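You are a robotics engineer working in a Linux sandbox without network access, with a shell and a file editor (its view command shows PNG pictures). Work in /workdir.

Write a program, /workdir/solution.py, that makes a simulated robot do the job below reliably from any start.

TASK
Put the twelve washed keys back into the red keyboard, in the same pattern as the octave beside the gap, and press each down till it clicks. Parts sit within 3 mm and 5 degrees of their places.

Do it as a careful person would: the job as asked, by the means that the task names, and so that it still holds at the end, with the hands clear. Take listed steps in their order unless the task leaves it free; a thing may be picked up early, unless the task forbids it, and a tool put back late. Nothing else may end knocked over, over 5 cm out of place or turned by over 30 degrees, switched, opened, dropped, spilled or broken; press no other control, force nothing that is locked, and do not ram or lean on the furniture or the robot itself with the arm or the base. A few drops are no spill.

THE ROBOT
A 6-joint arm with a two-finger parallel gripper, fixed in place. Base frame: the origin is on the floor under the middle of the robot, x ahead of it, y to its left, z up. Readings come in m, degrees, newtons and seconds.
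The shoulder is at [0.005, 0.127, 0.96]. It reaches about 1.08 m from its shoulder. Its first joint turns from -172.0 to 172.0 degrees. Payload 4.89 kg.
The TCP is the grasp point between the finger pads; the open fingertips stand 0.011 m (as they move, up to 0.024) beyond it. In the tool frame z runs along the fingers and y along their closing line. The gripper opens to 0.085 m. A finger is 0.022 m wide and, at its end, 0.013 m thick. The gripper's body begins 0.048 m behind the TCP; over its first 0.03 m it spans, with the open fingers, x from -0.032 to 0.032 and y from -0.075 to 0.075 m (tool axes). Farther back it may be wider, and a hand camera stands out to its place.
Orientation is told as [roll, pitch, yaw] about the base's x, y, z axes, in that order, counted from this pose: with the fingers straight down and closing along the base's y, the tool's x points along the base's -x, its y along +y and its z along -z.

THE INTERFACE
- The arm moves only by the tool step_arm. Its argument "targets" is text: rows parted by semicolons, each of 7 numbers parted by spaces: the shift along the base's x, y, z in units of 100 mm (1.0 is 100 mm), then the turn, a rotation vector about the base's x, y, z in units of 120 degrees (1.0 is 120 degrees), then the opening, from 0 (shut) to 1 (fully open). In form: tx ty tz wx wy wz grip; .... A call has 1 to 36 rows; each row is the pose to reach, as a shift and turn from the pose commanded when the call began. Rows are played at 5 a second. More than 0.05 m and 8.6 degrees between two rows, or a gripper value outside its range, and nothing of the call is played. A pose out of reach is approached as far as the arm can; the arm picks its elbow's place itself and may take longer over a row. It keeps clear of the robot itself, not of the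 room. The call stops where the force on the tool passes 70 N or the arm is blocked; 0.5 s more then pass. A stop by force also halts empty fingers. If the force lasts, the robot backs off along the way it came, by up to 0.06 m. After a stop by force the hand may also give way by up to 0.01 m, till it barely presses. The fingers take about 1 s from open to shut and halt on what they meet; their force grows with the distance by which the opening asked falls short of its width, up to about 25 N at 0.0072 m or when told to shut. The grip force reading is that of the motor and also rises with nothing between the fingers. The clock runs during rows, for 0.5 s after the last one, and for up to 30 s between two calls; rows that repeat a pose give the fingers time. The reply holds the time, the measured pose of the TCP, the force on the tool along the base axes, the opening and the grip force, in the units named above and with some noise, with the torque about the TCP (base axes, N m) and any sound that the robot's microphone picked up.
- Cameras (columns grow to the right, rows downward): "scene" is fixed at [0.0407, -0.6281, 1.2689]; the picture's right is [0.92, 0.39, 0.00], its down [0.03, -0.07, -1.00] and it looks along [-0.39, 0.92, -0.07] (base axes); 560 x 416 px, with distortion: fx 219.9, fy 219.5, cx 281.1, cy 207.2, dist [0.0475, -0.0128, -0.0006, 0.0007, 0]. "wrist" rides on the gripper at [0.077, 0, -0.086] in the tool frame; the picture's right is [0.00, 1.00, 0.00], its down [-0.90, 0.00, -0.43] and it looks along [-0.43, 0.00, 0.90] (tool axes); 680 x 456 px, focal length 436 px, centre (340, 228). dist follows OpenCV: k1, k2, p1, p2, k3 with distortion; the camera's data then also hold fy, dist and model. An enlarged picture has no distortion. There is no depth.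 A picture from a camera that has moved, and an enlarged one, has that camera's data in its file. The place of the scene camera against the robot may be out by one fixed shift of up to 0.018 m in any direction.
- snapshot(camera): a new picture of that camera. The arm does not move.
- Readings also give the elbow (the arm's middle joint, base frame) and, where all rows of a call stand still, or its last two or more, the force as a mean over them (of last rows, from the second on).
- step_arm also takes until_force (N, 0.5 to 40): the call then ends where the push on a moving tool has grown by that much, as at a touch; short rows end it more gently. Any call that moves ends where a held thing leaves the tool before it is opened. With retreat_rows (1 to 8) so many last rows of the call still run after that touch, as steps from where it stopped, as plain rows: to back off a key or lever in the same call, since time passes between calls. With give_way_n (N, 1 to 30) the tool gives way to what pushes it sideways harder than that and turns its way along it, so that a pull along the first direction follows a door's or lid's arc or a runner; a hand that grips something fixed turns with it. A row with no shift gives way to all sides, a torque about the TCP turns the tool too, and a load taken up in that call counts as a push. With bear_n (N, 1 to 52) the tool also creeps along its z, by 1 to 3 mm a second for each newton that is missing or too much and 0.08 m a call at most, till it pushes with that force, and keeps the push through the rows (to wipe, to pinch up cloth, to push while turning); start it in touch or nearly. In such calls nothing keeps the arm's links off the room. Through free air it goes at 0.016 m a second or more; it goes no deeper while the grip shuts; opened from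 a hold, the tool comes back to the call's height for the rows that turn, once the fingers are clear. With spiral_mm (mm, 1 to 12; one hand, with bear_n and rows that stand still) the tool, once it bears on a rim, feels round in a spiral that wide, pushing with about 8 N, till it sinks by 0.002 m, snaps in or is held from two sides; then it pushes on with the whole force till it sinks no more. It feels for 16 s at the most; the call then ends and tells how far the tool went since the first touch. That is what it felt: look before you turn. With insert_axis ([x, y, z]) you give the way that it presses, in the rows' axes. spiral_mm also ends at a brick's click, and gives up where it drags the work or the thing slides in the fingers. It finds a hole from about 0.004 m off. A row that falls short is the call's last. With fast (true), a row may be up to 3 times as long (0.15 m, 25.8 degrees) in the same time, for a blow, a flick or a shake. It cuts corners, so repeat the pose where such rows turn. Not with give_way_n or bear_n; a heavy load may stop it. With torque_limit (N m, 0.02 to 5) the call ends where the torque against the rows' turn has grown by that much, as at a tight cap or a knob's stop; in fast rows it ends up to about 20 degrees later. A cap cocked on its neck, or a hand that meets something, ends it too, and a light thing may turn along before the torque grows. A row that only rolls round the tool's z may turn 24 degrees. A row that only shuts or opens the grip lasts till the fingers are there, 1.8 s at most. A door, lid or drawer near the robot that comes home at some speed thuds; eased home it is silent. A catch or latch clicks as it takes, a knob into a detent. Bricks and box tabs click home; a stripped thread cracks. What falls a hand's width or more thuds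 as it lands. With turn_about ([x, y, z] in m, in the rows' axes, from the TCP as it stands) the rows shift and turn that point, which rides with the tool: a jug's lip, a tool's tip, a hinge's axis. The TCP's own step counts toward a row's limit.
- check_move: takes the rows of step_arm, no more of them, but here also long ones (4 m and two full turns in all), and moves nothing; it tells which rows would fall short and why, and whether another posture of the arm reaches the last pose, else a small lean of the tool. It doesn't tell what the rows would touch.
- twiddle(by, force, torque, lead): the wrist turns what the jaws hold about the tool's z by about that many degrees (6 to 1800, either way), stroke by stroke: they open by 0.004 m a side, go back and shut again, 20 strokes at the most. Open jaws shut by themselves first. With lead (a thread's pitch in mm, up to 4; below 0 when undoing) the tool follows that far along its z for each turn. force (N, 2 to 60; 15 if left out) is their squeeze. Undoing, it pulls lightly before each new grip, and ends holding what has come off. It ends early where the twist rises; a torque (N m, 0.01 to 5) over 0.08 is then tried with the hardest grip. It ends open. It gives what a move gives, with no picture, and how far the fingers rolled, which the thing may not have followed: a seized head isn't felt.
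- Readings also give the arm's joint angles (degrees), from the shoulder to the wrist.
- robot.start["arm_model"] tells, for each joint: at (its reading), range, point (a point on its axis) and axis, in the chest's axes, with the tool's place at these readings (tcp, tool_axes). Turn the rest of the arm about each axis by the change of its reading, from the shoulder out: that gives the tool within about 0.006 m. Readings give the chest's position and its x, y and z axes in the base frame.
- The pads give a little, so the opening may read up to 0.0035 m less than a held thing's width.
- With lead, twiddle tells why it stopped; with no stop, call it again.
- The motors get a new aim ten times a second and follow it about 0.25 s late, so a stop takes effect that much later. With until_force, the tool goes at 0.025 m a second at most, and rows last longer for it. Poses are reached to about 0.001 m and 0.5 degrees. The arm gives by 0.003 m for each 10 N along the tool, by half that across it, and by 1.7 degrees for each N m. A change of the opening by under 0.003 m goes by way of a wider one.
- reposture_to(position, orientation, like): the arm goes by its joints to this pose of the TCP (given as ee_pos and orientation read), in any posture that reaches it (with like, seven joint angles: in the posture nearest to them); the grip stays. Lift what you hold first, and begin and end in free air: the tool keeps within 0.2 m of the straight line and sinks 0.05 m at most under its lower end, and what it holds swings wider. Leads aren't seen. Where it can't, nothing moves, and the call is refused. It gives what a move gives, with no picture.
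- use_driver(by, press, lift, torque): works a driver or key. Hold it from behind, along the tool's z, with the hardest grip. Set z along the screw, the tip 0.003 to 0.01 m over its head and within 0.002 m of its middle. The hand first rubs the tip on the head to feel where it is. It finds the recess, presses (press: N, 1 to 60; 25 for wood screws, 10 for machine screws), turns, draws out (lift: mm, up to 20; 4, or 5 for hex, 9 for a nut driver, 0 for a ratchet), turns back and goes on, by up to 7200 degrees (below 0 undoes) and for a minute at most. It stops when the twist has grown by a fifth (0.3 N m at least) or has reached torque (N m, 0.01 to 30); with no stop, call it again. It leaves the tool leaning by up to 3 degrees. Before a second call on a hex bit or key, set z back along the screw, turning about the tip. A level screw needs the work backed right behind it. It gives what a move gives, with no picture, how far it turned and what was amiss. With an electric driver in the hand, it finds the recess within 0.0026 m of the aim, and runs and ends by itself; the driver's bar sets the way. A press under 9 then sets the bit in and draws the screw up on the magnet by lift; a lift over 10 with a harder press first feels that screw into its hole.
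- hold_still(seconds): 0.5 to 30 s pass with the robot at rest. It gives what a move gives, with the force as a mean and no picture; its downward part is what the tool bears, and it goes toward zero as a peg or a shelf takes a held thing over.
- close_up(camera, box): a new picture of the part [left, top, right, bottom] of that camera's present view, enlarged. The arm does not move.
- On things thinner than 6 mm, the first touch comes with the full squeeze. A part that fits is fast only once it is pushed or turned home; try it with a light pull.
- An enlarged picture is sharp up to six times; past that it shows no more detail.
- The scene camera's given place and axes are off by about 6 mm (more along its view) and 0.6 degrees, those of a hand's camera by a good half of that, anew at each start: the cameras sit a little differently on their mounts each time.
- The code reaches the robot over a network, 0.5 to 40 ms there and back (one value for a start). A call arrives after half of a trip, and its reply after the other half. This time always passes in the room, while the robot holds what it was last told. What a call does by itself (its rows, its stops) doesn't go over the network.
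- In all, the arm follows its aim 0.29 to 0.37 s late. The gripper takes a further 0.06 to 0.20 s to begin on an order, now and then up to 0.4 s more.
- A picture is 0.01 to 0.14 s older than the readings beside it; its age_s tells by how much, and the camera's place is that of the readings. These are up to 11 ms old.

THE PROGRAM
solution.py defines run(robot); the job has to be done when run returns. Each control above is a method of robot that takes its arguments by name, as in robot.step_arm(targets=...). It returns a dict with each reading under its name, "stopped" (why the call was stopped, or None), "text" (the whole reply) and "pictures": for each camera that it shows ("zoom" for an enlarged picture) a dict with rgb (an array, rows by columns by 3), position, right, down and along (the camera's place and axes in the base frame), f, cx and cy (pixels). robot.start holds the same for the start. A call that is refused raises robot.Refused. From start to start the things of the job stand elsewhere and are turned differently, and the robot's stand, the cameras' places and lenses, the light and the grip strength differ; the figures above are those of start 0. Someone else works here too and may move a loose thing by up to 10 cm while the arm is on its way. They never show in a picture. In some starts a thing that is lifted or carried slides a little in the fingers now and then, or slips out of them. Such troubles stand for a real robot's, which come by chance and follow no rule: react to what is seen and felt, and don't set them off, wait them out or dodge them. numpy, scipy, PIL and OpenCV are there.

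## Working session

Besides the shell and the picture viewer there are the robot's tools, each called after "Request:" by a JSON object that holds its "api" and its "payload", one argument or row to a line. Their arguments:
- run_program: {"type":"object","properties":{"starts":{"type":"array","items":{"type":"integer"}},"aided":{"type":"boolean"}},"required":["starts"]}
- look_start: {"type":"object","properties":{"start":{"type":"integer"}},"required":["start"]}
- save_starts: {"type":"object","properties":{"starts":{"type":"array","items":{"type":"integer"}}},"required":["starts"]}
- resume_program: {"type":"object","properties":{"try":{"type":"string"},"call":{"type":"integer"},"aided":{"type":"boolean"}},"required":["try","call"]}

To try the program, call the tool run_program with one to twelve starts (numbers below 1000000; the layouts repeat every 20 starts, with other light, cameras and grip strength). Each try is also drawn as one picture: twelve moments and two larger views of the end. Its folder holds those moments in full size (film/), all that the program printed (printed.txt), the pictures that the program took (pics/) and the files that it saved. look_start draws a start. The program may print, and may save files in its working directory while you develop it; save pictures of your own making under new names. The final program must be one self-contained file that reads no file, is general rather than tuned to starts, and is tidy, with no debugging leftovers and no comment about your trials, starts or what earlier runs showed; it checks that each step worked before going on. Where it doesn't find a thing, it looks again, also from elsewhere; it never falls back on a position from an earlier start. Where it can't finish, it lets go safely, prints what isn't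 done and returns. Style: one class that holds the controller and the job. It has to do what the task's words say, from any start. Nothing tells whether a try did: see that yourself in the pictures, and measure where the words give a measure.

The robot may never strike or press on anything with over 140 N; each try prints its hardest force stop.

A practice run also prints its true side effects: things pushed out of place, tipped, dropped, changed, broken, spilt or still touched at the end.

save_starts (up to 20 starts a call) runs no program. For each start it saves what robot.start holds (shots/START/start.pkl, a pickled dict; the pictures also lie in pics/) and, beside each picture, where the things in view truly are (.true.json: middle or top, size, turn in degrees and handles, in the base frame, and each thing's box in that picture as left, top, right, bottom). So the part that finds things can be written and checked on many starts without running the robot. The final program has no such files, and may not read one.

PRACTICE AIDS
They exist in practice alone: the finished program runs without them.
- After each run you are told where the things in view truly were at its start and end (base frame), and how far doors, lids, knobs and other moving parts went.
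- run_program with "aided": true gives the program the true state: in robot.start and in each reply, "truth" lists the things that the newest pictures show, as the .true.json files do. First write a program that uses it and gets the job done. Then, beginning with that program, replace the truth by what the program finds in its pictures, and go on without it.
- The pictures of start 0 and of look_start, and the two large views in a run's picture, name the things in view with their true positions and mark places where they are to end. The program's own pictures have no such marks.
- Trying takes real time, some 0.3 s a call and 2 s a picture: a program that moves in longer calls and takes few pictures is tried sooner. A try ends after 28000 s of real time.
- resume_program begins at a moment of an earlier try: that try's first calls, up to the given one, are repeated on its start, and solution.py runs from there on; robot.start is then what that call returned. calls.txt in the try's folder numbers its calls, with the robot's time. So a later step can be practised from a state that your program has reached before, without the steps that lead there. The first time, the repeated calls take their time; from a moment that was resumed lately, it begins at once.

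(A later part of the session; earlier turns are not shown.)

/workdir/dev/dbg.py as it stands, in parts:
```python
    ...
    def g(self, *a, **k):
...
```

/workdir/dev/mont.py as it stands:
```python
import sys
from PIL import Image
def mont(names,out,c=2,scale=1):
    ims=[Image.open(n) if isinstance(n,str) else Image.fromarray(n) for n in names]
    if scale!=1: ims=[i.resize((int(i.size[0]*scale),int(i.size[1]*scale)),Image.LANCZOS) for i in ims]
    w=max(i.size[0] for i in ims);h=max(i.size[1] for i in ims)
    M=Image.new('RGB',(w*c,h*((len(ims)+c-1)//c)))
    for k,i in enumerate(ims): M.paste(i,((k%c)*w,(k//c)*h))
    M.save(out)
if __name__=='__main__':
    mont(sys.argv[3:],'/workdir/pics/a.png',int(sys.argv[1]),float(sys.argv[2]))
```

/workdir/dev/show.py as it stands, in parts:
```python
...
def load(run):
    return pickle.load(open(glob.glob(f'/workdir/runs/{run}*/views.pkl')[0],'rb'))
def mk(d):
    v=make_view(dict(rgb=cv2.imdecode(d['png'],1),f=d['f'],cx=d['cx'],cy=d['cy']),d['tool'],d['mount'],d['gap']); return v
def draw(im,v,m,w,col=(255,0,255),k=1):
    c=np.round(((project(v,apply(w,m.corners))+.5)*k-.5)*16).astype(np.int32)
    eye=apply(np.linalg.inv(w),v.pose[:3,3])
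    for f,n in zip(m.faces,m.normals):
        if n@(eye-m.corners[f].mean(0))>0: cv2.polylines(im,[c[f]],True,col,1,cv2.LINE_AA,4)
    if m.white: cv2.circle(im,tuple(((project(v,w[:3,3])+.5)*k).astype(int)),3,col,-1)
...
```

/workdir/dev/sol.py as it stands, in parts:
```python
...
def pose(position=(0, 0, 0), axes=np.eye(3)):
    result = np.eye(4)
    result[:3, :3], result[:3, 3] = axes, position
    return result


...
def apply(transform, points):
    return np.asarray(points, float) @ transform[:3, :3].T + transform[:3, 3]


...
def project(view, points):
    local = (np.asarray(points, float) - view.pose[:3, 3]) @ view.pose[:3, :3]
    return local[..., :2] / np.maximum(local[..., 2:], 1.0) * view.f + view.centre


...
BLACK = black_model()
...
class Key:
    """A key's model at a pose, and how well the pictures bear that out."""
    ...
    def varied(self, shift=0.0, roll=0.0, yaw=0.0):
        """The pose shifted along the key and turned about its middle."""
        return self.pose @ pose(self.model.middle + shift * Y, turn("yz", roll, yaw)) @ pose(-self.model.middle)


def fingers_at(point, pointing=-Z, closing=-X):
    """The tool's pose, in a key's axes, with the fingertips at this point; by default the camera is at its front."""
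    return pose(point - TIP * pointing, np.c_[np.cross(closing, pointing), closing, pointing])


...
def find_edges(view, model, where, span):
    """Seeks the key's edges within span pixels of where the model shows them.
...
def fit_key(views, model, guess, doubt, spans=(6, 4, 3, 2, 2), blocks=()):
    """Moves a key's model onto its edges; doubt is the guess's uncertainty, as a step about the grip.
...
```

Request:
{"api": "run_program", "payload": {
  "starts": [10,11,12,13,14,15,16,17,19]
}}

```text
start 10: the program ran to its end; ended at 56 s after 45 calls; force stops 0; side effects: none; picture: runs/020_start10/film.png
truly, at the start (base frame, m): practice keyboard middle [0.041, 0.767, 0.75], turned -44.0 degrees; red dot key middle [0.255, 0.507, 0.734], turned -45.0 degrees; orange dot key middle [0.411, 0.351, 0.734], turned -45.0 degrees; yellow dot key middle [0.317, 0.445, 0.734], turned -45.0 degrees; green dot key middle [0.38, 0.383, 0.734], turned -45.0 degrees; blue dot key middle [0.224, 0.538, 0.734], turned -45.0 degrees; purple dot key middle [0.349, 0.414, 0.734], turned -45.0 degrees; pink dot key middle [0.286, 0.476, 0.734], turned -45.0 degrees; black key middle [0.323, 0.606, 0.739], turned -45.0 degrees; black key middle [0.362, 0.567, 0.739], turned -45.0 degrees; black key middle [0.401, 0.528, 0.739], turned -45.0 degrees; black key middle [0.44, 0.489, 0.739], turned -45.0 degrees; black key middle [0.479, 0.45, 0.739], turned -45.0 degrees; drying tray middle [0.35, 0.477, 0.726], turned -45.0 degrees
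truly, at the end (base frame, m): practice keyboard middle [0.041, 0.767, 0.75], turned -44.0 degrees; red dot key middle [0.255, 0.507, 0.734], turned -45.0 degrees; orange dot key middle [0.411, 0.351, 0.734], turned -45.0 degrees; yellow dot key middle [0.317, 0.445, 0.734], turned -45.0 degrees; green dot key middle [0.38, 0.383, 0.734], turned -45.0 degrees; blue dot key middle [0.224, 0.538, 0.734], turned -45.0 degrees; purple dot key middle [0.349, 0.414, 0.734], turned -45.0 degrees; pink dot key middle [0.286, 0.476, 0.734], turned -45.0 degrees; black key middle [0.323, 0.606, 0.739], turned -45.0 degrees; black key middle [0.362, 0.567, 0.739], turned -45.0 degrees; black key middle [0.401, 0.528, 0.739], turned -45.0 degrees; black key middle [0.44, 0.489, 0.739], turned -45.0 degrees; black key middle [0.479, 0.45, 0.739], turned -45.0 degrees; drying tray middle [0.35, 0.477, 0.726], turned -45.0 degrees; valve guard middle [0.499, 0.124, 0.747], turned 45.0 degrees
tray fit right; Traceback (most recent call last):
  File "solution.py", line 1279, in run
    KeyFitter(robot).run()
    ~~~~~~~~~~~~~~~~~~~~^^
  File "solution.py", line 1295, in _run
    self.hover(k.pose @ fingers_at(BLACK.grip))
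    ~~~~~~~~~~^^^^^^^^^^^^^^^^^^^^^^^^^^^^^^^^^
  File "solution.py", line 731, in hover
    self.move(raised(target, max(z - target[2, 3], 0)))
    ~~~~~~~~~^^^^^^^^^^^^^^^^^^^^^^^^^^^^^^^^^^^^^^^^^^
  File "solution.py", line 682, in move
    raise Setback("a place is out of the arm's reach")
<run_path>.Setback: a place is out of the arm's reach

start 11: the program ran to its end; ended at 56 s after 46 calls; force stops 0; side effects: none; picture: runs/020_start11/film.png
truly, at the start (base frame, m): practice keyboard middle [0.016, 0.713, 0.75], turned -43.0 degrees; red dot key middle [0.22, 0.472, 0.734], turned -45.0 degrees; orange dot key middle [0.375, 0.316, 0.734], turned -45.0 degrees; yellow dot key middle [0.282, 0.409, 0.734], turned -45.0 degrees; green dot key middle [0.344, 0.347, 0.734], turned -45.0 degrees; blue dot key middle [0.189, 0.503, 0.734], turned -45.0 degrees; purple dot key middle [0.313, 0.378, 0.734], turned -45.0 degrees; pink dot key middle [0.251, 0.441, 0.734], turned -45.0 degrees; black key middle [0.288, 0.571, 0.739], turned -45.0 degrees; black key middle [0.327, 0.532, 0.739], turned -45.0 degrees; black key middle [0.366, 0.493, 0.739], turned -45.0 degrees; black key middle [0.404, 0.454, 0.739], turned -45.0 degrees; black key middle [0.443, 0.415, 0.739], turned -45.0 degrees
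truly, at the end (base frame, m): practice keyboard middle [0.016, 0.713, 0.75], turned -43.0 degrees; red dot key middle [0.22, 0.472, 0.734], turned -45.0 degrees; orange dot key middle [0.375, 0.316, 0.734], turned -45.0 degrees; yellow dot key middle [0.282, 0.409, 0.734], turned -45.0 degrees; green dot key middle [0.344, 0.347, 0.734], turned -45.0 degrees; blue dot key middle [0.189, 0.503, 0.734], turned -45.0 degrees; purple dot key middle [0.313, 0.378, 0.734], turned -45.0 degrees; pink dot key middle [0.251, 0.441, 0.734], turned -45.0 degrees; black key middle [0.288, 0.571, 0.739], turned -45.0 degrees; black key middle [0.327, 0.532, 0.739], turned -45.0 degrees; black key middle [0.366, 0.493, 0.739], turned -45.0 degrees; black key middle [0.404, 0.454, 0.739], turned -45.0 degrees; black key middle [0.443, 0.415, 0.739], turned -45.0 degrees; drying tray middle [0.315, 0.442, 0.726], turned -45.0 degrees; valve guard middle [0.463, 0.088, 0.747], turned 45.0 degrees
tray fit right; Traceback (most recent call last):
  File "solution.py", line 1279, in run
    KeyFitter(robot).run()
    ~~~~~~~~~~~~~~~~~~~~^^
  File "solution.py", line 1295, in _run
    self.hover(k.pose @ fingers_at(BLACK.grip))
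    ~~~~~~~~~~^^^^^^^^^^^^^^^^^^^^^^^^^^^^^^^^^
  File "solution.py", line 731, in hover
    self.move(raised(target, max(z - target[2, 3], 0)))
    ~~~~~~~~~^^^^^^^^^^^^^^^^^^^^^^^^^^^^^^^^^^^^^^^^^^
  File "solution.py", line 682, in move
    raise Setback("a place is out of the arm's reach")
<run_path>.Setback: a place is out of the arm's reach

start 12: the program ran to its end; ended at 88 s after 62 calls; force stops 0; side effects: none; picture: runs/020_start12/film.png
truly, at the start (base frame, m): practice keyboard middle [0.012, 0.785, 0.75], turned -50.0 degrees; red dot key middle [0.22, 0.542, 0.734], turned -45.0 degrees; orange dot key middle [0.375, 0.387, 0.734], turned -45.0 degrees; yellow dot key middle [0.282, 0.48, 0.734], turned -45.0 degrees; green dot key middle [0.344, 0.418, 0.734], turned -45.0 degrees; blue dot key middle [0.189, 0.573, 0.734], turned -45.0 degrees; purple dot key middle [0.313, 0.449, 0.734], turned -45.0 degrees; pink dot key middle [0.251, 0.511, 0.734], turned -45.0 degrees; black key middle [0.288, 0.641, 0.739], turned -45.0 degrees; black key middle [0.327, 0.602, 0.739], turned -45.0 degrees; black key middle [0.366, 0.564, 0.739], turned -45.0 degrees; black key middle [0.404, 0.525, 0.739], turned -45.0 degrees; black key middle [0.443, 0.486, 0.739], turned -45.0 degrees
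truly, at the end (base frame, m): practice keyboard middle [0.012, 0.785, 0.75], turned -50.0 degrees; red dot key middle [0.22, 0.542, 0.734], turned -45.0 degrees; orange dot key middle [0.375, 0.387, 0.734], turned -45.0 degrees; yellow dot key middle [0.282, 0.48, 0.734], turned -45.0 degrees; green dot key middle [0.344, 0.418, 0.734], turned -45.0 degrees; blue dot key middle [0.189, 0.573, 0.734], turned -45.0 degrees; purple dot key middle [0.313, 0.449, 0.734], turned -45.0 degrees; pink dot key middle [0.251, 0.511, 0.734], turned -45.0 degrees; black key middle [0.288, 0.641, 0.739], turned -45.0 degrees; black key middle [0.327, 0.602, 0.739], turned -45.0 degrees; black key middle [0.366, 0.564, 0.739], turned -45.0 degrees; black key middle [0.404, 0.525, 0.739], turned -45.0 degrees; black key middle [0.443, 0.486, 0.739], turned -45.0 degrees; drying tray middle [0.315, 0.513, 0.726], turned -45.0 degrees
tray fit right; tray fit right; tray fit right; tray fit right; Traceback (most recent call last):
  File "solution.py", line 1279, in run
    KeyFitter(robot).run()
    ~~~~~~~~~~~~~~~~~~~~^^
  File "solution.py", line 1295, in _run
    self.hover(k.pose @ fingers_at(BLACK.grip))
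    ~~~~~~~~~~^^^^^^^^^^^^^^^^^^^^^^^^^^^^^^^^^
  File "solution.py", line 731, in hover
    self.move(raised(target, max(z - target[2, 3], 0)))
    ~~~~~~~~~^^^^^^^^^^^^^^^^^^^^^^^^^^^^^^^^^^^^^^^^^^
  File "solution.py", line 682, in move
    raise Setback("a place is out of the arm's reach")
<run_path>.Setback: a place is out of the arm's reach

start 13: the program ran to its end; ended at 110 s after 72 calls; force stops 0; side effects: none; picture: runs/020_start13/film.png
truly, at the start (base frame, m): practice keyboard middle [0.025, 0.928, 0.75], turned -42.0 degrees; red dot key middle [0.255, 0.648, 0.734], turned -45.0 degrees; orange dot key middle [0.411, 0.493, 0.734], turned -45.0 degrees; yellow dot key middle [0.317, 0.586, 0.734], turned -45.0 degrees; green dot key middle [0.38, 0.524, 0.734], turned -45.0 degrees; blue dot key middle [0.224, 0.68, 0.734], turned -45.0 degrees; purple dot key middle [0.349, 0.555, 0.734], turned -45.0 degrees; pink dot key middle [0.286, 0.617, 0.734], turned -45.0 degrees; black key middle [0.323, 0.747, 0.739], turned -45.0 degrees; black key middle [0.362, 0.709, 0.739], turned -45.0 degrees; black key middle [0.401, 0.67, 0.739], turned -45.0 degrees; black key middle [0.44, 0.631, 0.739], turned -45.0 degrees; black key middle [0.479, 0.592, 0.739], turned -45.0 degrees; drying tray middle [0.35, 0.619, 0.726], turned -45.0 degrees
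truly, at the end (base frame, m): practice keyboard middle [0.025, 0.928, 0.75], turned -42.0 degrees; red dot key middle [0.255, 0.648, 0.734], turned -45.0 degrees; orange dot key middle [0.411, 0.493, 0.734], turned -45.0 degrees; yellow dot key middle [0.317, 0.586, 0.734], turned -45.0 degrees; green dot key middle [0.38, 0.524, 0.734], turned -45.0 degrees; blue dot key middle [0.224, 0.68, 0.734], turned -45.0 degrees; purple dot key middle [0.349, 0.555, 0.734], turned -45.0 degrees; pink dot key middle [0.286, 0.617, 0.734], turned -45.0 degrees; black key middle [0.323, 0.747, 0.739], turned -45.0 degrees; black key middle [0.362, 0.709, 0.739], turned -45.0 degrees; black key middle [0.401, 0.67, 0.739], turned -45.0 degrees; black key middle [0.44, 0.631, 0.739], turned -45.0 degrees; black key middle [0.479, 0.592, 0.739], turned -45.0 degrees; drying tray middle [0.35, 0.619, 0.726], turned -45.0 degrees; valve guard middle [0.499, 0.265, 0.747], turned 45.0 degrees; tall power valve middle [0.66, 0.293, 0.796], turned -35.0 degrees
tray fit right; tray fit right; tray fit right; tray fit right; tray fit right;

start 14: the program ran to its end; ended at 62 s after 47 calls; force stops 0; side effects: none; picture: runs/020_start14/film.png
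truly, at the start (base frame, m): practice keyboard middle [0.103, 0.821, 0.75], turned -47.0 degrees; red dot key middle [0.326, 0.578, 0.734], turned -45.0 degrees; orange dot key middle [0.482, 0.422, 0.734], turned -45.0 degrees; yellow dot key middle [0.388, 0.515, 0.734], turned -45.0 degrees; green dot key middle [0.45, 0.453, 0.734], turned -45.0 degrees; blue dot key middle [0.295, 0.609, 0.734], turned -45.0 degrees; purple dot key middle [0.419, 0.484, 0.734], turned -45.0 degrees; pink dot key middle [0.357, 0.547, 0.734], turned -45.0 degrees; black key middle [0.394, 0.677, 0.739], turned -45.0 degrees; black key middle [0.433, 0.638, 0.739], turned -45.0 degrees; black key middle [0.472, 0.599, 0.739], turned -45.0 degrees; black key middle [0.511, 0.56, 0.739], turned -45.0 degrees; black key middle [0.549, 0.521, 0.739], turned -45.0 degrees; drying tray middle [0.421, 0.548, 0.726], turned -45.0 degrees
truly, at the end (base frame, m): practice keyboard middle [0.103, 0.821, 0.75], turned -47.0 degrees; red dot key middle [0.326, 0.578, 0.734], turned -45.0 degrees; orange dot key middle [0.482, 0.422, 0.734], turned -45.0 degrees; yellow dot key middle [0.388, 0.515, 0.734], turned -45.0 degrees; green dot key middle [0.45, 0.453, 0.734], turned -45.0 degrees; blue dot key middle [0.295, 0.609, 0.734], turned -45.0 degrees; purple dot key middle [0.419, 0.484, 0.734], turned -45.0 degrees; pink dot key middle [0.357, 0.547, 0.734], turned -45.0 degrees; black key middle [0.394, 0.677, 0.739], turned -45.0 degrees; black key middle [0.433, 0.638, 0.739], turned -45.0 degrees; black key middle [0.472, 0.599, 0.739], turned -45.0 degrees; black key middle [0.511, 0.56, 0.739], turned -45.0 degrees; black key middle [0.549, 0.521, 0.739], turned -45.0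 degrees; drying tray middle [0.421, 0.548, 0.726], turned -45.0 degrees
tray fit right; Traceback (most recent call last):
  File "solution.py", line 1279, in run
    KeyFitter(robot).run()
    ~~~~~~~~~~~~~~~~~~~~^^
  File "solution.py", line 1295, in _run
    self.hover(k.pose @ fingers_at(BLACK.grip))
    ~~~~~~~~~~^^^^^^^^^^^^^^^^^^^^^^^^^^^^^^^^^
  File "solution.py", line 731, in hover
    self.move(raised(target, max(z - target[2, 3], 0)))
    ~~~~~~~~~^^^^^^^^^^^^^^^^^^^^^^^^^^^^^^^^^^^^^^^^^^
  File "solution.py", line 682, in move
    raise Setback("a place is out of the arm's reach")
<run_path>.Setback: a place is out of the arm's reach

start 15: the program ran to its end; ended at 91 s after 63 calls; force stops 0; side effects: none; picture: runs/020_start15/film.png
truly, at the start (base frame, m): practice keyboard middle [0.039, 0.747, 0.75], turned -51.0 degrees; red dot key middle [0.255, 0.507, 0.734], turned -45.0 degrees; orange dot key middle [0.411, 0.351, 0.734], turned -45.0 degrees; yellow dot key middle [0.317, 0.445, 0.734], turned -45.0 degrees; green dot key middle [0.38, 0.383, 0.734], turned -45.0 degrees; blue dot key middle [0.224, 0.538, 0.734], turned -45.0 degrees; purple dot key middle [0.349, 0.414, 0.734], turned -45.0 degrees; pink dot key middle [0.286, 0.476, 0.734], turned -45.0 degrees; black key middle [0.323, 0.606, 0.739], turned -45.0 degrees; black key middle [0.362, 0.567, 0.739], turned -45.0 degrees; black key middle [0.401, 0.528, 0.739], turned -45.0 degrees; black key middle [0.44, 0.489, 0.739], turned -45.0 degrees; black key middle [0.479, 0.45, 0.739], turned -45.0 degrees; drying tray middle [0.35, 0.477, 0.726], turned -45.0 degrees
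truly, at the end (base frame, m): practice keyboard middle [0.039, 0.747, 0.75], turned -51.0 degrees; red dot key middle [0.255, 0.507, 0.734], turned -45.0 degrees; orange dot key middle [0.411, 0.351, 0.734], turned -45.0 degrees; yellow dot key middle [0.317, 0.445, 0.734], turned -45.0 degrees; green dot key middle [0.38, 0.383, 0.734], turned -45.0 degrees; blue dot key middle [0.224, 0.538, 0.734], turned -45.0 degrees; purple dot key middle [0.349, 0.414, 0.734], turned -45.0 degrees; pink dot key middle [0.286, 0.476, 0.734], turned -45.0 degrees; black key middle [0.323, 0.606, 0.739], turned -45.0 degrees; black key middle [0.362, 0.567, 0.739], turned -45.0 degrees; black key middle [0.401, 0.528, 0.739], turned -45.0 degrees; black key middle [0.44, 0.489, 0.739], turned -45.0 degrees; black key middle [0.479, 0.45, 0.739], turned -45.0 degrees; drying tray middle [0.35, 0.477, 0.726], turned -45.0 degrees; valve guard middle [0.499, 0.124, 0.747], turned 45.0 degrees; keyboard leaflet middle [0.225, 0.933, 0.853], turned -47.0 degrees
tray fit right; tray fit right; tray fit right; tray fit right; tray fit right; Traceback (most recent call last):
  File "solution.py", line 1279, in run
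    KeyFitter(robot).run()
    ~~~~~~~~~~~~~~~~~~~~^^
  File "solution.py", line 1295, in _run
    self.hover(k.pose @ fingers_at(BLACK.grip))
    ~~~~~~~~~~^^^^^^^^^^^^^^^^^^^^^^^^^^^^^^^^^
  File "solution.py", line 731, in hover
    self.move(raised(target, max(z - target[2, 3], 0)))
    ~~~~~~~~~^^^^^^^^^^^^^^^^^^^^^^^^^^^^^^^^^^^^^^^^^^
  File "solution.py", line 682, in move
    raise Setback("a place is out of the arm's reach")
<run_path>.Setback: a place is out of the arm's reach

start 16: the program ran to its end; ended at 93 s after 65 calls; force stops 0; side effects: none; picture: runs/020_start16/film.png
truly, at the start (base frame, m): practice keyboard middle [0.123, 0.84, 0.75], turned -37.0 degrees; red dot key middle [0.326, 0.578, 0.734], turned -45.0 degrees; orange dot key middle [0.482, 0.422, 0.734], turned -45.0 degrees; yellow dot key middle [0.388, 0.515, 0.734], turned -45.0 degrees; green dot key middle [0.45, 0.453, 0.734], turned -45.0 degrees; blue dot key middle [0.295, 0.609, 0.734], turned -45.0 degrees; purple dot key middle [0.419, 0.484, 0.734], turned -45.0 degrees; pink dot key middle [0.357, 0.547, 0.734], turned -45.0 degrees; black key middle [0.394, 0.677, 0.739], turned -45.0 degrees; black key middle [0.433, 0.638, 0.739], turned -45.0 degrees; black key middle [0.472, 0.599, 0.739], turned -45.0 degrees; black key middle [0.511, 0.56, 0.739], turned -45.0 degrees; black key middle [0.549, 0.521, 0.739], turned -45.0 degrees; tall power valve middle [0.612, 0.103, 0.796], turned -70.0 degrees; short preamp valve middle [0.652, 0.143, 0.785], turned -65.0 degrees; short preamp valve middle [0.573, 0.064, 0.785], turned -30.0 degrees
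truly, at the end (base frame, m): practice keyboard middle [0.123, 0.84, 0.75], turned -37.0 degrees; red dot key middle [0.326, 0.578, 0.734], turned -45.0 degrees; orange dot key middle [0.482, 0.422, 0.734], turned -45.0 degrees; yellow dot key middle [0.388, 0.515, 0.734], turned -45.0 degrees; green dot key middle [0.45, 0.453, 0.734], turned -45.0 degrees; blue dot key middle [0.295, 0.609, 0.734], turned -45.0 degrees; purple dot key middle [0.419, 0.484, 0.734], turned -45.0 degrees; pink dot key middle [0.357, 0.547, 0.734], turned -45.0 degrees; black key middle [0.394, 0.677, 0.739], turned -45.0 degrees; black key middle [0.433, 0.638, 0.739], turned -45.0 degrees; black key middle [0.472, 0.599, 0.739], turned -45.0 degrees; black key middle [0.511, 0.56, 0.739], turned -45.0 degrees; black key middle [0.549, 0.521, 0.739], turned -45.0 degrees; drying tray middle [0.421, 0.548, 0.726], turned -45.0 degrees; valve guard middle [0.569, 0.194, 0.747], turned 45.0 degrees; keyboard leaflet middle [0.322, 1.001, 0.853], turned -44.0 degrees
tray fit right; tray fit right; tray fit right; tray fit right; Traceback (most recent call last):
  File "solution.py", line 1279, in run
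    KeyFitter(robot).run()
    ~~~~~~~~~~~~~~~~~~~~^^
  File "solution.py", line 1295, in _run
    self.hover(k.pose @ fingers_at(BLACK.grip))
    ~~~~~~~~~~^^^^^^^^^^^^^^^^^^^^^^^^^^^^^^^^^
  File "solution.py", line 731, in hover
    self.move(raised(target, max(z - target[2, 3], 0)))
    ~~~~~~~~~^^^^^^^^^^^^^^^^^^^^^^^^^^^^^^^^^^^^^^^^^^
  File "solution.py", line 682, in move
    raise Setback("a place is out of the arm's reach")
<run_path>.Setback: a place is out of the arm's reach

start 17: the program ran to its end; ended at 100 s after 67 calls; force stops 0; side effects: none; picture: runs/020_start17/film.png
truly, at the start (base frame, m): practice keyboard middle [-0.007, 0.847, 0.75], turned -51.0 degrees; red dot key middle [0.183, 0.581, 0.734], turned -45.0 degrees; orange dot key middle [0.338, 0.425, 0.734], turned -45.0 degrees; yellow dot key middle [0.245, 0.519, 0.734], turned -45.0 degrees; green dot key middle [0.307, 0.456, 0.734], turned -45.0 degrees; blue dot key middle [0.152, 0.613, 0.734], turned -45.0 degrees; purple dot key middle [0.276, 0.487, 0.734], turned -45.0 degrees; pink dot key middle [0.214, 0.55, 0.734], turned -45.0 degrees; black key middle [0.252, 0.68, 0.739], turned -45.0 degrees; black key middle [0.291, 0.641, 0.739], turned -45.0 degrees; black key middle [0.329, 0.601, 0.739], turned -45.0 degrees; black key middle [0.368, 0.562, 0.739], turned -45.0 degrees; black key middle [0.406, 0.523, 0.739], turned -45.0 degrees; drying tray middle [0.278, 0.551, 0.726], turned -45.0 degrees; valve guard middle [0.428, 0.194, 0.747], turned 45.0 degrees; bulbous rectifier valve middle [0.55, 0.182, 0.802], turned -15.0 degrees
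truly, at the end (base frame, m): practice keyboard middle [-0.007, 0.847, 0.75], turned -51.0 degrees; red dot key middle [0.183, 0.581, 0.734], turned -45.0 degrees; orange dot key middle [0.338, 0.425, 0.734], turned -45.0 degrees; yellow dot key middle [0.245, 0.519, 0.734], turned -45.0 degrees; green dot key middle [0.307, 0.456, 0.734], turned -45.0 degrees; blue dot key middle [0.152, 0.613, 0.734], turned -45.0 degrees; purple dot key middle [0.276, 0.487, 0.734], turned -45.0 degrees; pink dot key middle [0.214, 0.55, 0.734], turned -45.0 degrees; black key middle [0.252, 0.68, 0.739], turned -45.0 degrees; black key middle [0.291, 0.641, 0.739], turned -45.0 degrees; black key middle [0.329, 0.601, 0.739], turned -45.0 degrees; black key middle [0.368, 0.562, 0.739], turned -45.0 degrees; black key middle [0.406, 0.523, 0.739], turned -45.0 degrees; drying tray middle [0.278, 0.551, 0.726], turned -45.0 degrees; valve guard middle [0.428, 0.194, 0.747], turned 45.0 degrees; tall power valve middle [0.59, 0.222, 0.796], turned -35.0 degrees
tray fit right; tray fit right; tray fit right; tray fit right; Traceback (most recent call last):
  File "solution.py", line 1279, in run
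    KeyFitter(robot).run()
    ~~~~~~~~~~~~~~~~~~~~^^
  File "solution.py", line 1295, in _run
    self.hover(k.pose @ fingers_at(BLACK.grip))
    ~~~~~~~~~~^^^^^^^^^^^^^^^^^^^^^^^^^^^^^^^^^
  File "solution.py", line 731, in hover
    self.move(raised(target, max(z - target[2, 3], 0)))
    ~~~~~~~~~^^^^^^^^^^^^^^^^^^^^^^^^^^^^^^^^^^^^^^^^^^
  File "solution.py", line 682, in move
    raise Setback("a place is out of the arm's reach")
<run_path>.Setback: a place is out of the arm's reach

start 19: the program ran to its end; ended at 120 s after 72 calls; force stops 0; side effects: none; picture: runs/020_start19/film.png
truly, at the start (base frame, m): practice keyboard middle [0.007, 0.847, 0.75], turned -43.0 degrees; red dot key middle [0.22, 0.613, 0.734], turned -45.0 degrees; orange dot key middle [0.375, 0.457, 0.734], turned -45.0 degrees; yellow dot key middle [0.282, 0.551, 0.734], turned -45.0 degrees; green dot key middle [0.344, 0.489, 0.734], turned -45.0 degrees; blue dot key middle [0.189, 0.644, 0.734], turned -45.0 degrees; purple dot key middle [0.313, 0.52, 0.734], turned -45.0 degrees; pink dot key middle [0.251, 0.582, 0.734], turned -45.0 degrees; black key middle [0.288, 0.712, 0.739], turned -45.0 degrees; black key middle [0.327, 0.673, 0.739], turned -45.0 degrees; black key middle [0.366, 0.634, 0.739], turned -45.0 degrees; black key middle [0.404, 0.595, 0.739], turned -45.0 degrees; black key middle [0.443, 0.556, 0.739], turned -45.0 degrees; tall power valve middle [0.506, 0.139, 0.796], turned -70.0 degrees; valve guard middle [0.463, 0.23, 0.747], turned 45.0 degrees; short preamp valve middle [0.546, 0.178, 0.785], turned -65.0 degrees
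truly, at the end (base frame, m): practice keyboard middle [0.007, 0.847, 0.75], turned -43.0 degrees; red dot key middle [0.22, 0.613, 0.734], turned -45.0 degrees; orange dot key middle [0.375, 0.457, 0.734], turned -45.0 degrees; yellow dot key middle [0.282, 0.551, 0.734], turned -45.0 degrees; green dot key middle [0.344, 0.489, 0.734], turned -45.0 degrees; blue dot key middle [0.189, 0.644, 0.734], turned -45.0 degrees; purple dot key middle [0.313, 0.52, 0.734], turned -45.0 degrees; pink dot key middle [0.251, 0.582, 0.734], turned -45.0 degrees; black key middle [0.288, 0.712, 0.739], turned -45.0 degrees; black key middle [0.327, 0.673, 0.739], turned -45.0 degrees; black key middle [0.366, 0.634, 0.739], turned -45.0 degrees; black key middle [0.404, 0.595, 0.739], turned -45.0 degrees; black key middle [0.443, 0.556, 0.739], turned -45.0 degrees; drying tray middle [0.315, 0.583, 0.726], turned -45.0 degrees; valve guard middle [0.463, 0.23, 0.747], turned 45.0 degrees; tall power valve middle [0.625, 0.257, 0.796], turned -35.0 degrees
tray fit right; tray fit right; tray fit right; tray fit right; tray fit right; Traceback (most recent call last):
  File "solution.py", line 1279, in run
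    KeyFitter(robot).run()
    ~~~~~~~~~~~~~~~~~~~~^^
  File "solution.py", line 1295, in _run
    self.hover(k.pose @ fingers_at(BLACK.grip))
    ~~~~~~~~~~^^^^^^^^^^^^^^^^^^^^^^^^^^^^^^^^^
  File "solution.py", line 731, in hover
    self.move(raised(target, max(z - target[2, 3], 0)))
    ~~~~~~~~~^^^^^^^^^^^^^^^^^^^^^^^^^^^^^^^^^^^^^^^^^^
  File "solution.py", line 682, in move
    raise Setback("a place is out of the arm's reach")
<run_path>.Setback: a place is out of the arm's reach
```

```bash
cd /workdir; tail -7 runs/020_start10/calls.txt | cut -c1-700; echo; tail -5 runs/020_start12/calls.txt | cut -c1-500; python3 -c "
import pickle;s=pickle.load(open('shots/10/start.pkl','rb'));print(s['arm_model'])"
```

```text
39 46.6 s step_arm
40 46.6 s snapshot
41 52.0 s step_arm
42 53.3 s step_arm
43 54.2 s step_arm
44 55.2 s step_arm
45 56.1 s step_arm

58 84.8 s step_arm
59 86.0 s step_arm
60 86.8 s step_arm
61 87.7 s step_arm
62 88.5 s step_arm
{'at': [51.69, -9.12, 0.0, 109.92, 100.8, 90.0, 51.69], 'range': [[-170.0, 170.0], [-95.0, 112.0], [0.0, 0.0], [2.0, 164.0], [-66.0, 273.0], [-170.0, 170.0], [-175.0, 175.0]], 'point': [[0.06, 0.0, 0.0], [-0.0483, 0.0856, 0.0], [-0.0483, 0.0856, 0.0], [0.0128, -0.0485, 0.4196], [0.2515, 0.2536, 0.3462], [0.1518, 0.3324, 0.3462], [0.2138, 0.4108, 0.2462]], 'axis': [[0.0, 0.0, 1.0], [-0.7847, 0.6199, 0.0], [0.0, 0.0, 0.0], [-0.7847, 0.6199, 0.0], [0.7847, -0.6199, 0.0], [-0.6199, -0.7847, 0.0], [0.0, 0.0, -1.0]], 'slides': [False, False, False, False, False, False, False], 'tcp': [0.2138, 0.4108, 0.1041], 'tool_axes': [[-1.0, 0.0, 0.0], [0.0, 1.0, 0.0], [0.0, 0.0, -1.0]]}
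```

```bash
cd /workdir/dev; cat > t19.py <<'E'
from show import *
np.set_printoptions(precision=2,suppress=True,linewidth=170)
for r in sorted(glob.glob('/workdir/runs/020_*')):
    V=pickle.load(open(r+'/views.pkl','rb'))
    out=[]
    for n,d in enumerate(V):
        if 18<d['gap']<23:
            v=mk(d); t=d['tool']
            w=min((w for nm,w in d['loose'] if nm=='blk'),key=lambda w:np.linalg.norm(w[:2,3]-t[:2,3]))
            k=Key(BLACK,w); g=k.pose if k.pose[:3,1]@d['keyboard'][:3,1]>0 else k.varied(yaw=180)
            flip=(g@fingers_at(BLACK.grip))[:3,0]@t[:3,0]<0
            s=[fit_key([v],BLACK,x,(3,3,.5,.1,.1,3),(12,8,5,3,2,2)).score for x in (g,Key(BLACK,g).varied(yaw=180))]
            out.append('%s%.2f/%.2f'%('F' if flip else ' ',*s))
    print(r[-7:],' '.join(out))
E
python3 t19.py
```

```text
start10  1.00/0.77
start11  1.00/0.77
start12  1.00/0.77  0.93/0.76 F0.64/0.63  1.00/0.77 F0.38/0.53  1.00/0.77
start13  0.92/0.77 F0.51/0.54  1.00/0.77 F0.53/0.60  1.00/0.77 F0.53/0.60  1.00/0.77 F0.55/0.61  0.91/0.77
start14  1.00/0.76
start15  0.93/0.76 F0.48/0.57  1.00/0.77 F0.65/0.75  1.00/0.77  0.92/0.77  1.00/0.77
start16  0.93/0.77 F0.59/0.66  0.95/0.77 F0.71/0.78  0.97/0.77  1.00/0.77
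start17  0.95/0.71 F0.71/0.84  0.98/0.73 F0.70/0.69  0.94/0.72 F0.72/0.78  0.99/0.76
start19  1.00/0.77 F0.67/0.66  1.00/0.78 F0.66/0.76  0.98/0.74 F0.59/0.66  0.93/0.78 F0.51/0.64  1.00/0.78
```

```bash
cd /workdir/dev; cat > t20.py <<'E'
from show import *
ims=[]
for r,idx in (('020_start13',(0,1,3)),('020_start17',(0,1,3))):
    V=load(r); c=0
    for n,d in enumerate(V):
        if 18<d['gap']<23:
            if c in idx:
                v=mk(d); t=d['tool']
                w=min((w for nm,w in d['loose'] if nm=='blk'),key=lambda w:np.linalg.norm(w[:2,3]-t[:2,3]))
                k=Key(BLACK,w); g=k.pose if k.pose[:3,1]@d['keyboard'][:3,1]>0 else k.varied(yaw=180)
                im=cv2.resize((255*(v.rgb/255)**.7).astype(np.uint8),None,fx=3,fy=3,interpolation=cv2.INTER_CUBIC); raw=im.copy()
                draw(im,v,BLACK,g,(255,0,255),3)
                ims.append(np.hstack([raw[210:1050,930:1130],im[210:1050,930:1130]]))
            c+=1
cv2.imwrite('/workdir/pics/a.png',np.hstack(ims)[...,::-1][:, :2000])
E
python3 t20.py
```

```text
(no output)
```

View /workdir/pics/a.png

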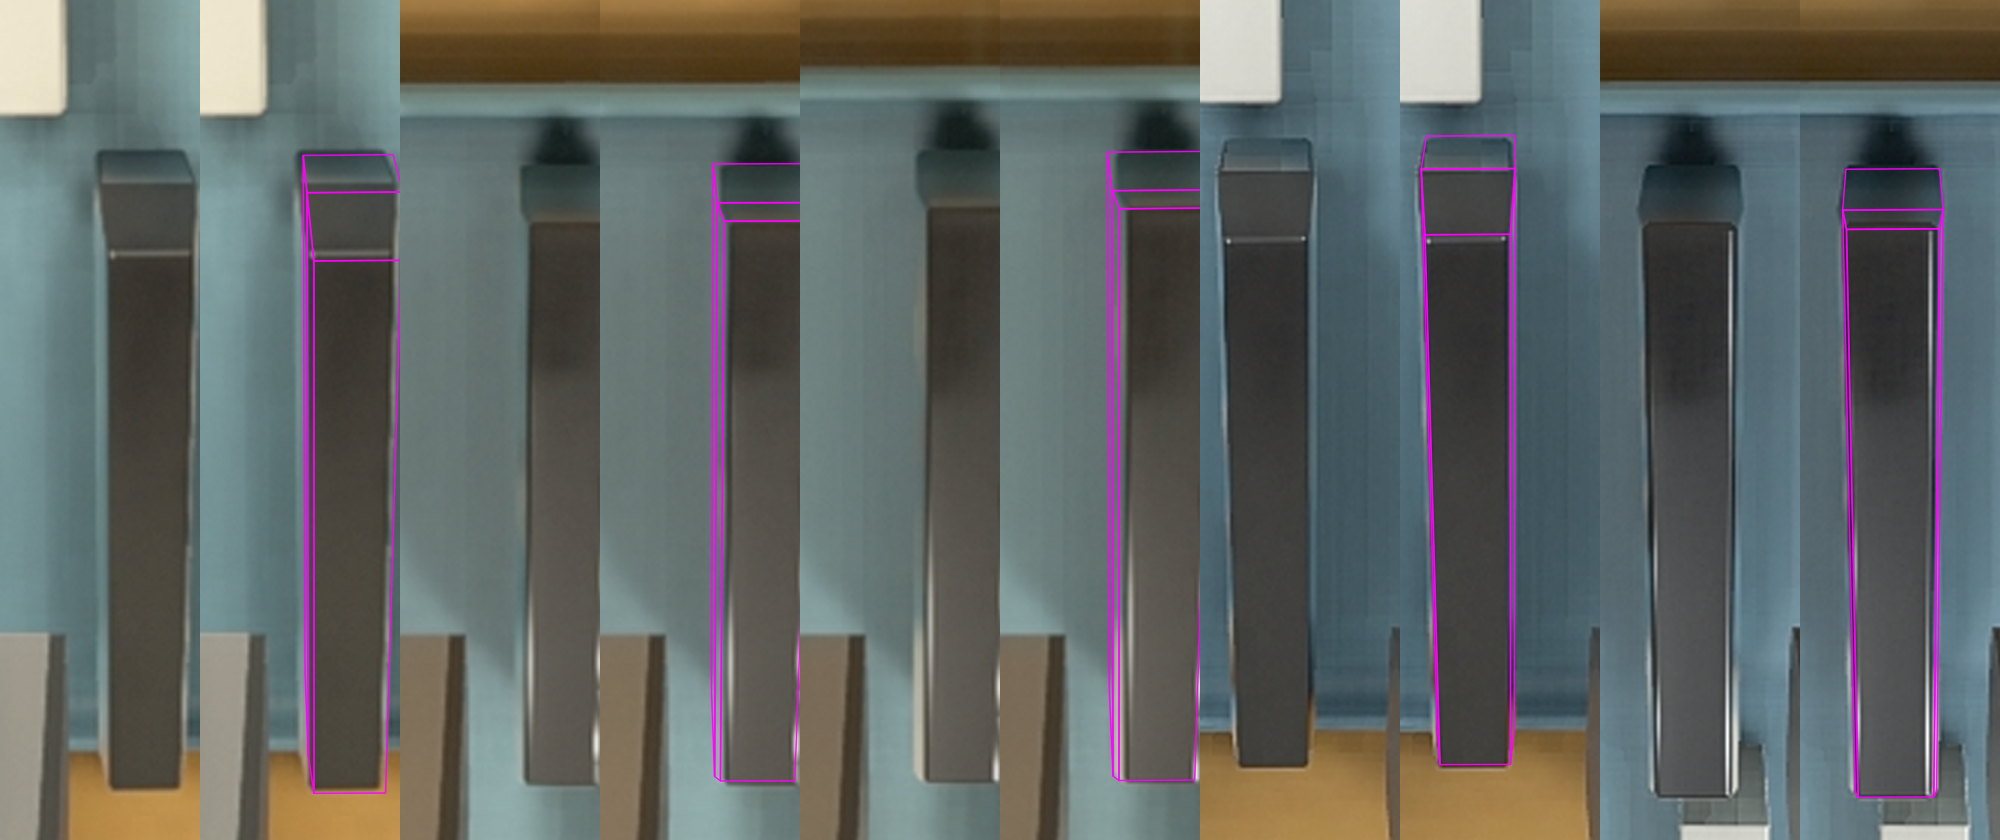

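```bash
cd /workdir/dev; cat > t21.py <<'E'
from show import *
np.set_printoptions(precision=2,suppress=True,linewidth=170)
def ends(views,key):
    a=[];b=[]
    for v in views:
        p,found,out,st=find_edges(v,key.model,key.pose,2)
        if not len(st): continue
        miss=((project(v,apply(key.pose,p))-found)*out).sum(1); ok=(abs(miss)<.9)&(st>.4)
        a+=list(ok[p[:,1]<-36]); b+=list(ok[p[:,1]>42])
    return np.mean(a),np.mean(b)
for r in sorted(glob.glob('/workdir/runs/020_*')+glob.glob('/workdir/runs/019_*')):
    V=pickle.load(open(r+'/views.pkl','rb'))
    out=[]
    for n,d in enumerate(V):
        if 19.5<d['gap']<21.5 and d['held'] is None:
            v=mk(d); t=d['tool']
            c=[w for nm,w in d['loose'] if nm=='blk']+[w for nm,w,q in d.get('fits',[]) if nm=='blk']
            w=min(c,key=lambda w:np.linalg.norm(w[:2,3]-t[:2,3]))
            if np.linalg.norm(w[:2,3]-t[:2,3])>8: continue
            k=Key(BLACK,w); g=k.pose if k.pose[:3,1]@d['keyboard'][:3,1]>0 else k.varied(yaw=180)
            flip=(g@fingers_at(BLACK.grip))[:3,0]@t[:3,0]<0
            x=Key(BLACK,g).varied(yaw=180*flip)
            f=fit_key([v],BLACK,x,(3,3,.5,.1,.1,3),(12,8,5,3,2,2))
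            out.append('%s%.2f(%.1f %.1f)'%('F' if flip else ' ',f.score,*ends([v],f)))
    print(r[-7:],' '.join(out))
    n=next(n for n,d in enumerate(V) if len(d.get('fits',[]))>3); vs=[mk(d) for d in V[n:n+4]]; out=[]
    for nm,w,q in V[n]['fits']:
        if nm=='blk':
            k=Key(BLACK,w); g=k.pose if k.pose[:3,1]@V[n]['keyboard'][:3,1]>0 else k.varied(yaw=180)
            fs=[fit_key(vs,BLACK,Key(BLACK,g).varied(yaw=y),(4,6,6,6,15,4),(10,7,5,3,2,2)) for y in (0,180)]
            out.append('/'.join('%.2f(%.1f %.1f)'%(f.score,*ends(vs,f)) for f in fs))
    print('   tray',' | '.join(out))
E
python3 t21.py
```

```text
_start0  1.00(1.0 1.0)  1.00(1.0 1.0)  1.00(1.0 1.0)  1.00(1.0 1.0)  0.99(1.0 1.0)
   tray 0.94(0.9 1.0)/0.87(0.5 0.9) | 0.78(0.8 1.0)/0.70(0.6 0.8) | 0.77(0.8 0.9)/0.69(0.5 0.8) | 0.89(0.8 1.0)/0.86(0.7 0.7) | 0.71(0.8 0.9)/0.65(0.7 0.7)
_start1  0.97(0.9 1.0)  0.92(1.0 0.0)  0.92(1.0 0.0)  1.00(1.0 1.0)  1.00(1.0 1.0)
   tray 0.81(0.9 1.0)/0.69(0.6 0.8) | 0.93(0.8 1.0)/0.80(0.5 0.7) | 0.70(0.9 0.8)/0.61(0.4 0.8) | 0.94(0.8 1.0)/0.85(0.7 0.6) | 0.84(0.9 1.0)/0.76(0.6 0.9)
_start3  1.00(1.0 1.0)  1.00(1.0 1.0)  1.00(1.0 1.0)  1.00(1.0 1.0)  0.93(1.0 0.0)
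   tray 0.79(0.8 1.0)/0.71(0.6 0.7) | 0.90(0.8 1.0)/0.85(0.8 0.6) | 0.76(0.7 0.9)/0.69(0.7 0.7) | 0.86(0.8 1.0)/0.78(0.6 0.6) | 0.74(0.8 0.8)/0.65(0.4 0.8)
_start5  0.99(1.0 1.0) F0.66(0.7 0.0)  0.49(0.5 0.0) F0.95(1.0 1.0)  1.00(1.0 1.0)  1.00(1.0 1.0)  1.00(1.0 1.0)
   tray 0.86(0.8 1.0)/0.83(0.5 0.8) | 0.96(0.9 1.0)/0.96(0.7 0.9) | 0.69(0.7 0.9)/0.65(0.6 0.7) | 0.84(0.9 0.8)/0.74(0.5 0.9) | 0.81(0.8 1.0)/0.78(0.5 0.9)
start10  1.00(1.0 1.0)
   tray 0.94(0.8 1.0)/0.81(0.5 0.6) | 0.84(0.8 1.0)/0.73(0.5 0.6) | 0.75(0.8 0.9)/0.66(0.5 0.7) | 0.81(0.8 1.0)/0.73(0.7 0.7) | 0.77(0.8 1.0)/0.70(0.7 0.7)
start11  1.00(1.0 1.0)
   tray 0.89(0.8 1.0)/0.76(0.5 0.6) | 0.88(0.9 1.0)/0.77(0.5 0.7) | 0.78(0.8 1.0)/0.74(0.6 0.8) | 0.79(0.8 0.9)/0.69(0.6 0.7) | 0.79(0.9 1.0)/0.71(0.6 0.8)
start12  1.00(1.0 1.0)  0.93(0.8 1.0) F0.63(0.7 0.0)  1.00(1.0 1.0) F0.53(0.7 0.0)  1.00(1.0 1.0)
   tray 0.79(0.8 1.0)/0.73(0.5 0.9) | 0.86(0.7 1.0)/0.80(0.5 0.7) | 0.92(0.8 1.0)/0.84(0.5 0.8) | 0.80(0.9 1.0)/0.75(0.5 0.9) | 0.81(0.9 1.0)/0.74(0.7 0.8)
start13  0.92(0.8 1.0) F0.54(0.4 0.3)  1.00(1.0 1.0) F0.60(0.7 0.0)  1.00(1.0 1.0) F0.60(0.7 0.2)  1.00(1.0 1.0) F0.61(0.7 0.0)  0.91(0.9 0.0)
   tray 0.80(0.9 1.0)/0.76(0.6 0.9) | 0.76(0.8 0.9)/0.72(0.6 0.9) | 0.88(0.7 1.0)/0.84(0.5 0.8) | 0.87(0.8 1.0)/0.81(0.5 0.7) | 0.74(0.9 0.8)/0.68(0.5 0.9)
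start14  1.00(1.0 1.0)
   tray 0.89(0.7 1.0)/0.81(0.5 0.7) | 0.75(0.8 0.9)/0.65(0.6 0.8) | 0.71(0.9 0.9)/0.66(0.5 0.9) | 0.77(0.8 1.0)/0.71(0.5 0.7) | 0.85(0.8 0.9)/0.78(0.5 0.8)
start15  0.93(1.0 0.0) F0.57(0.5 0.0)  1.00(1.0 1.0) F0.75(0.7 0.0)  1.00(1.0 1.0)  0.92(0.8 1.0)  1.00(1.0 1.0)
   tray 0.68(0.7 0.9)/0.64(0.6 0.7) | 0.85(0.8 1.0)/0.82(0.7 0.9) | 0.79(0.8 1.0)/0.76(0.6 0.8) | 0.79(0.9 1.0)/0.74(0.5 0.9) | 0.88(0.7 1.0)/0.82(0.8 0.7)
start16  0.93(1.0 0.0) F0.66(0.3 1.0)  0.95(1.0 0.3) F0.78(0.7 0.0)  0.97(0.9 1.0)  1.00(1.0 1.0)
   tray 0.79(0.8 1.0)/0.72(0.6 0.8) | 0.78(0.9 1.0)/0.74(0.5 0.9) | 0.91(0.8 1.0)/0.83(0.5 0.7) | 0.90(0.8 1.0)/0.82(0.5 0.7) | 0.80(0.9 1.0)/0.74(0.6 0.9)
start17  0.95(1.0 1.0) F0.84(0.7 0.7)  0.98(1.0 1.0) F0.69(0.7 0.0)  0.94(0.9 1.0) F0.78(0.7 0.0)  0.99(1.0 1.0)
   tray 0.90(0.9 1.0)/0.79(0.7 0.6) | 0.90(0.8 1.0)/0.79(0.5 0.8) | 0.78(0.8 1.0)/0.71(0.6 0.8) | 0.81(0.9 1.0)/0.76(0.5 0.9) | 0.85(1.0 1.0)/0.76(0.6 0.9)
start19  1.00(1.0 1.0) F0.66(0.6 0.0)  1.00(1.0 1.0) F0.76(0.7 0.2)  0.98(0.9 1.0) F0.66(0.7 0.0)  0.93(1.0 0.0) F0.64(0.5 1.0)  1.00(1.0 1.0)
   tray 0.81(0.8 0.9)/0.75(0.6 0.8) | 0.81(0.8 1.0)/0.74(0.5 0.7) | 0.91(0.8 1.0)/0.78(0.5 0.6) | 0.76(0.8 0.9)/0.65(0.5 0.8) | 0.78(0.9 0.9)/0.69(0.6 0.9)
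```

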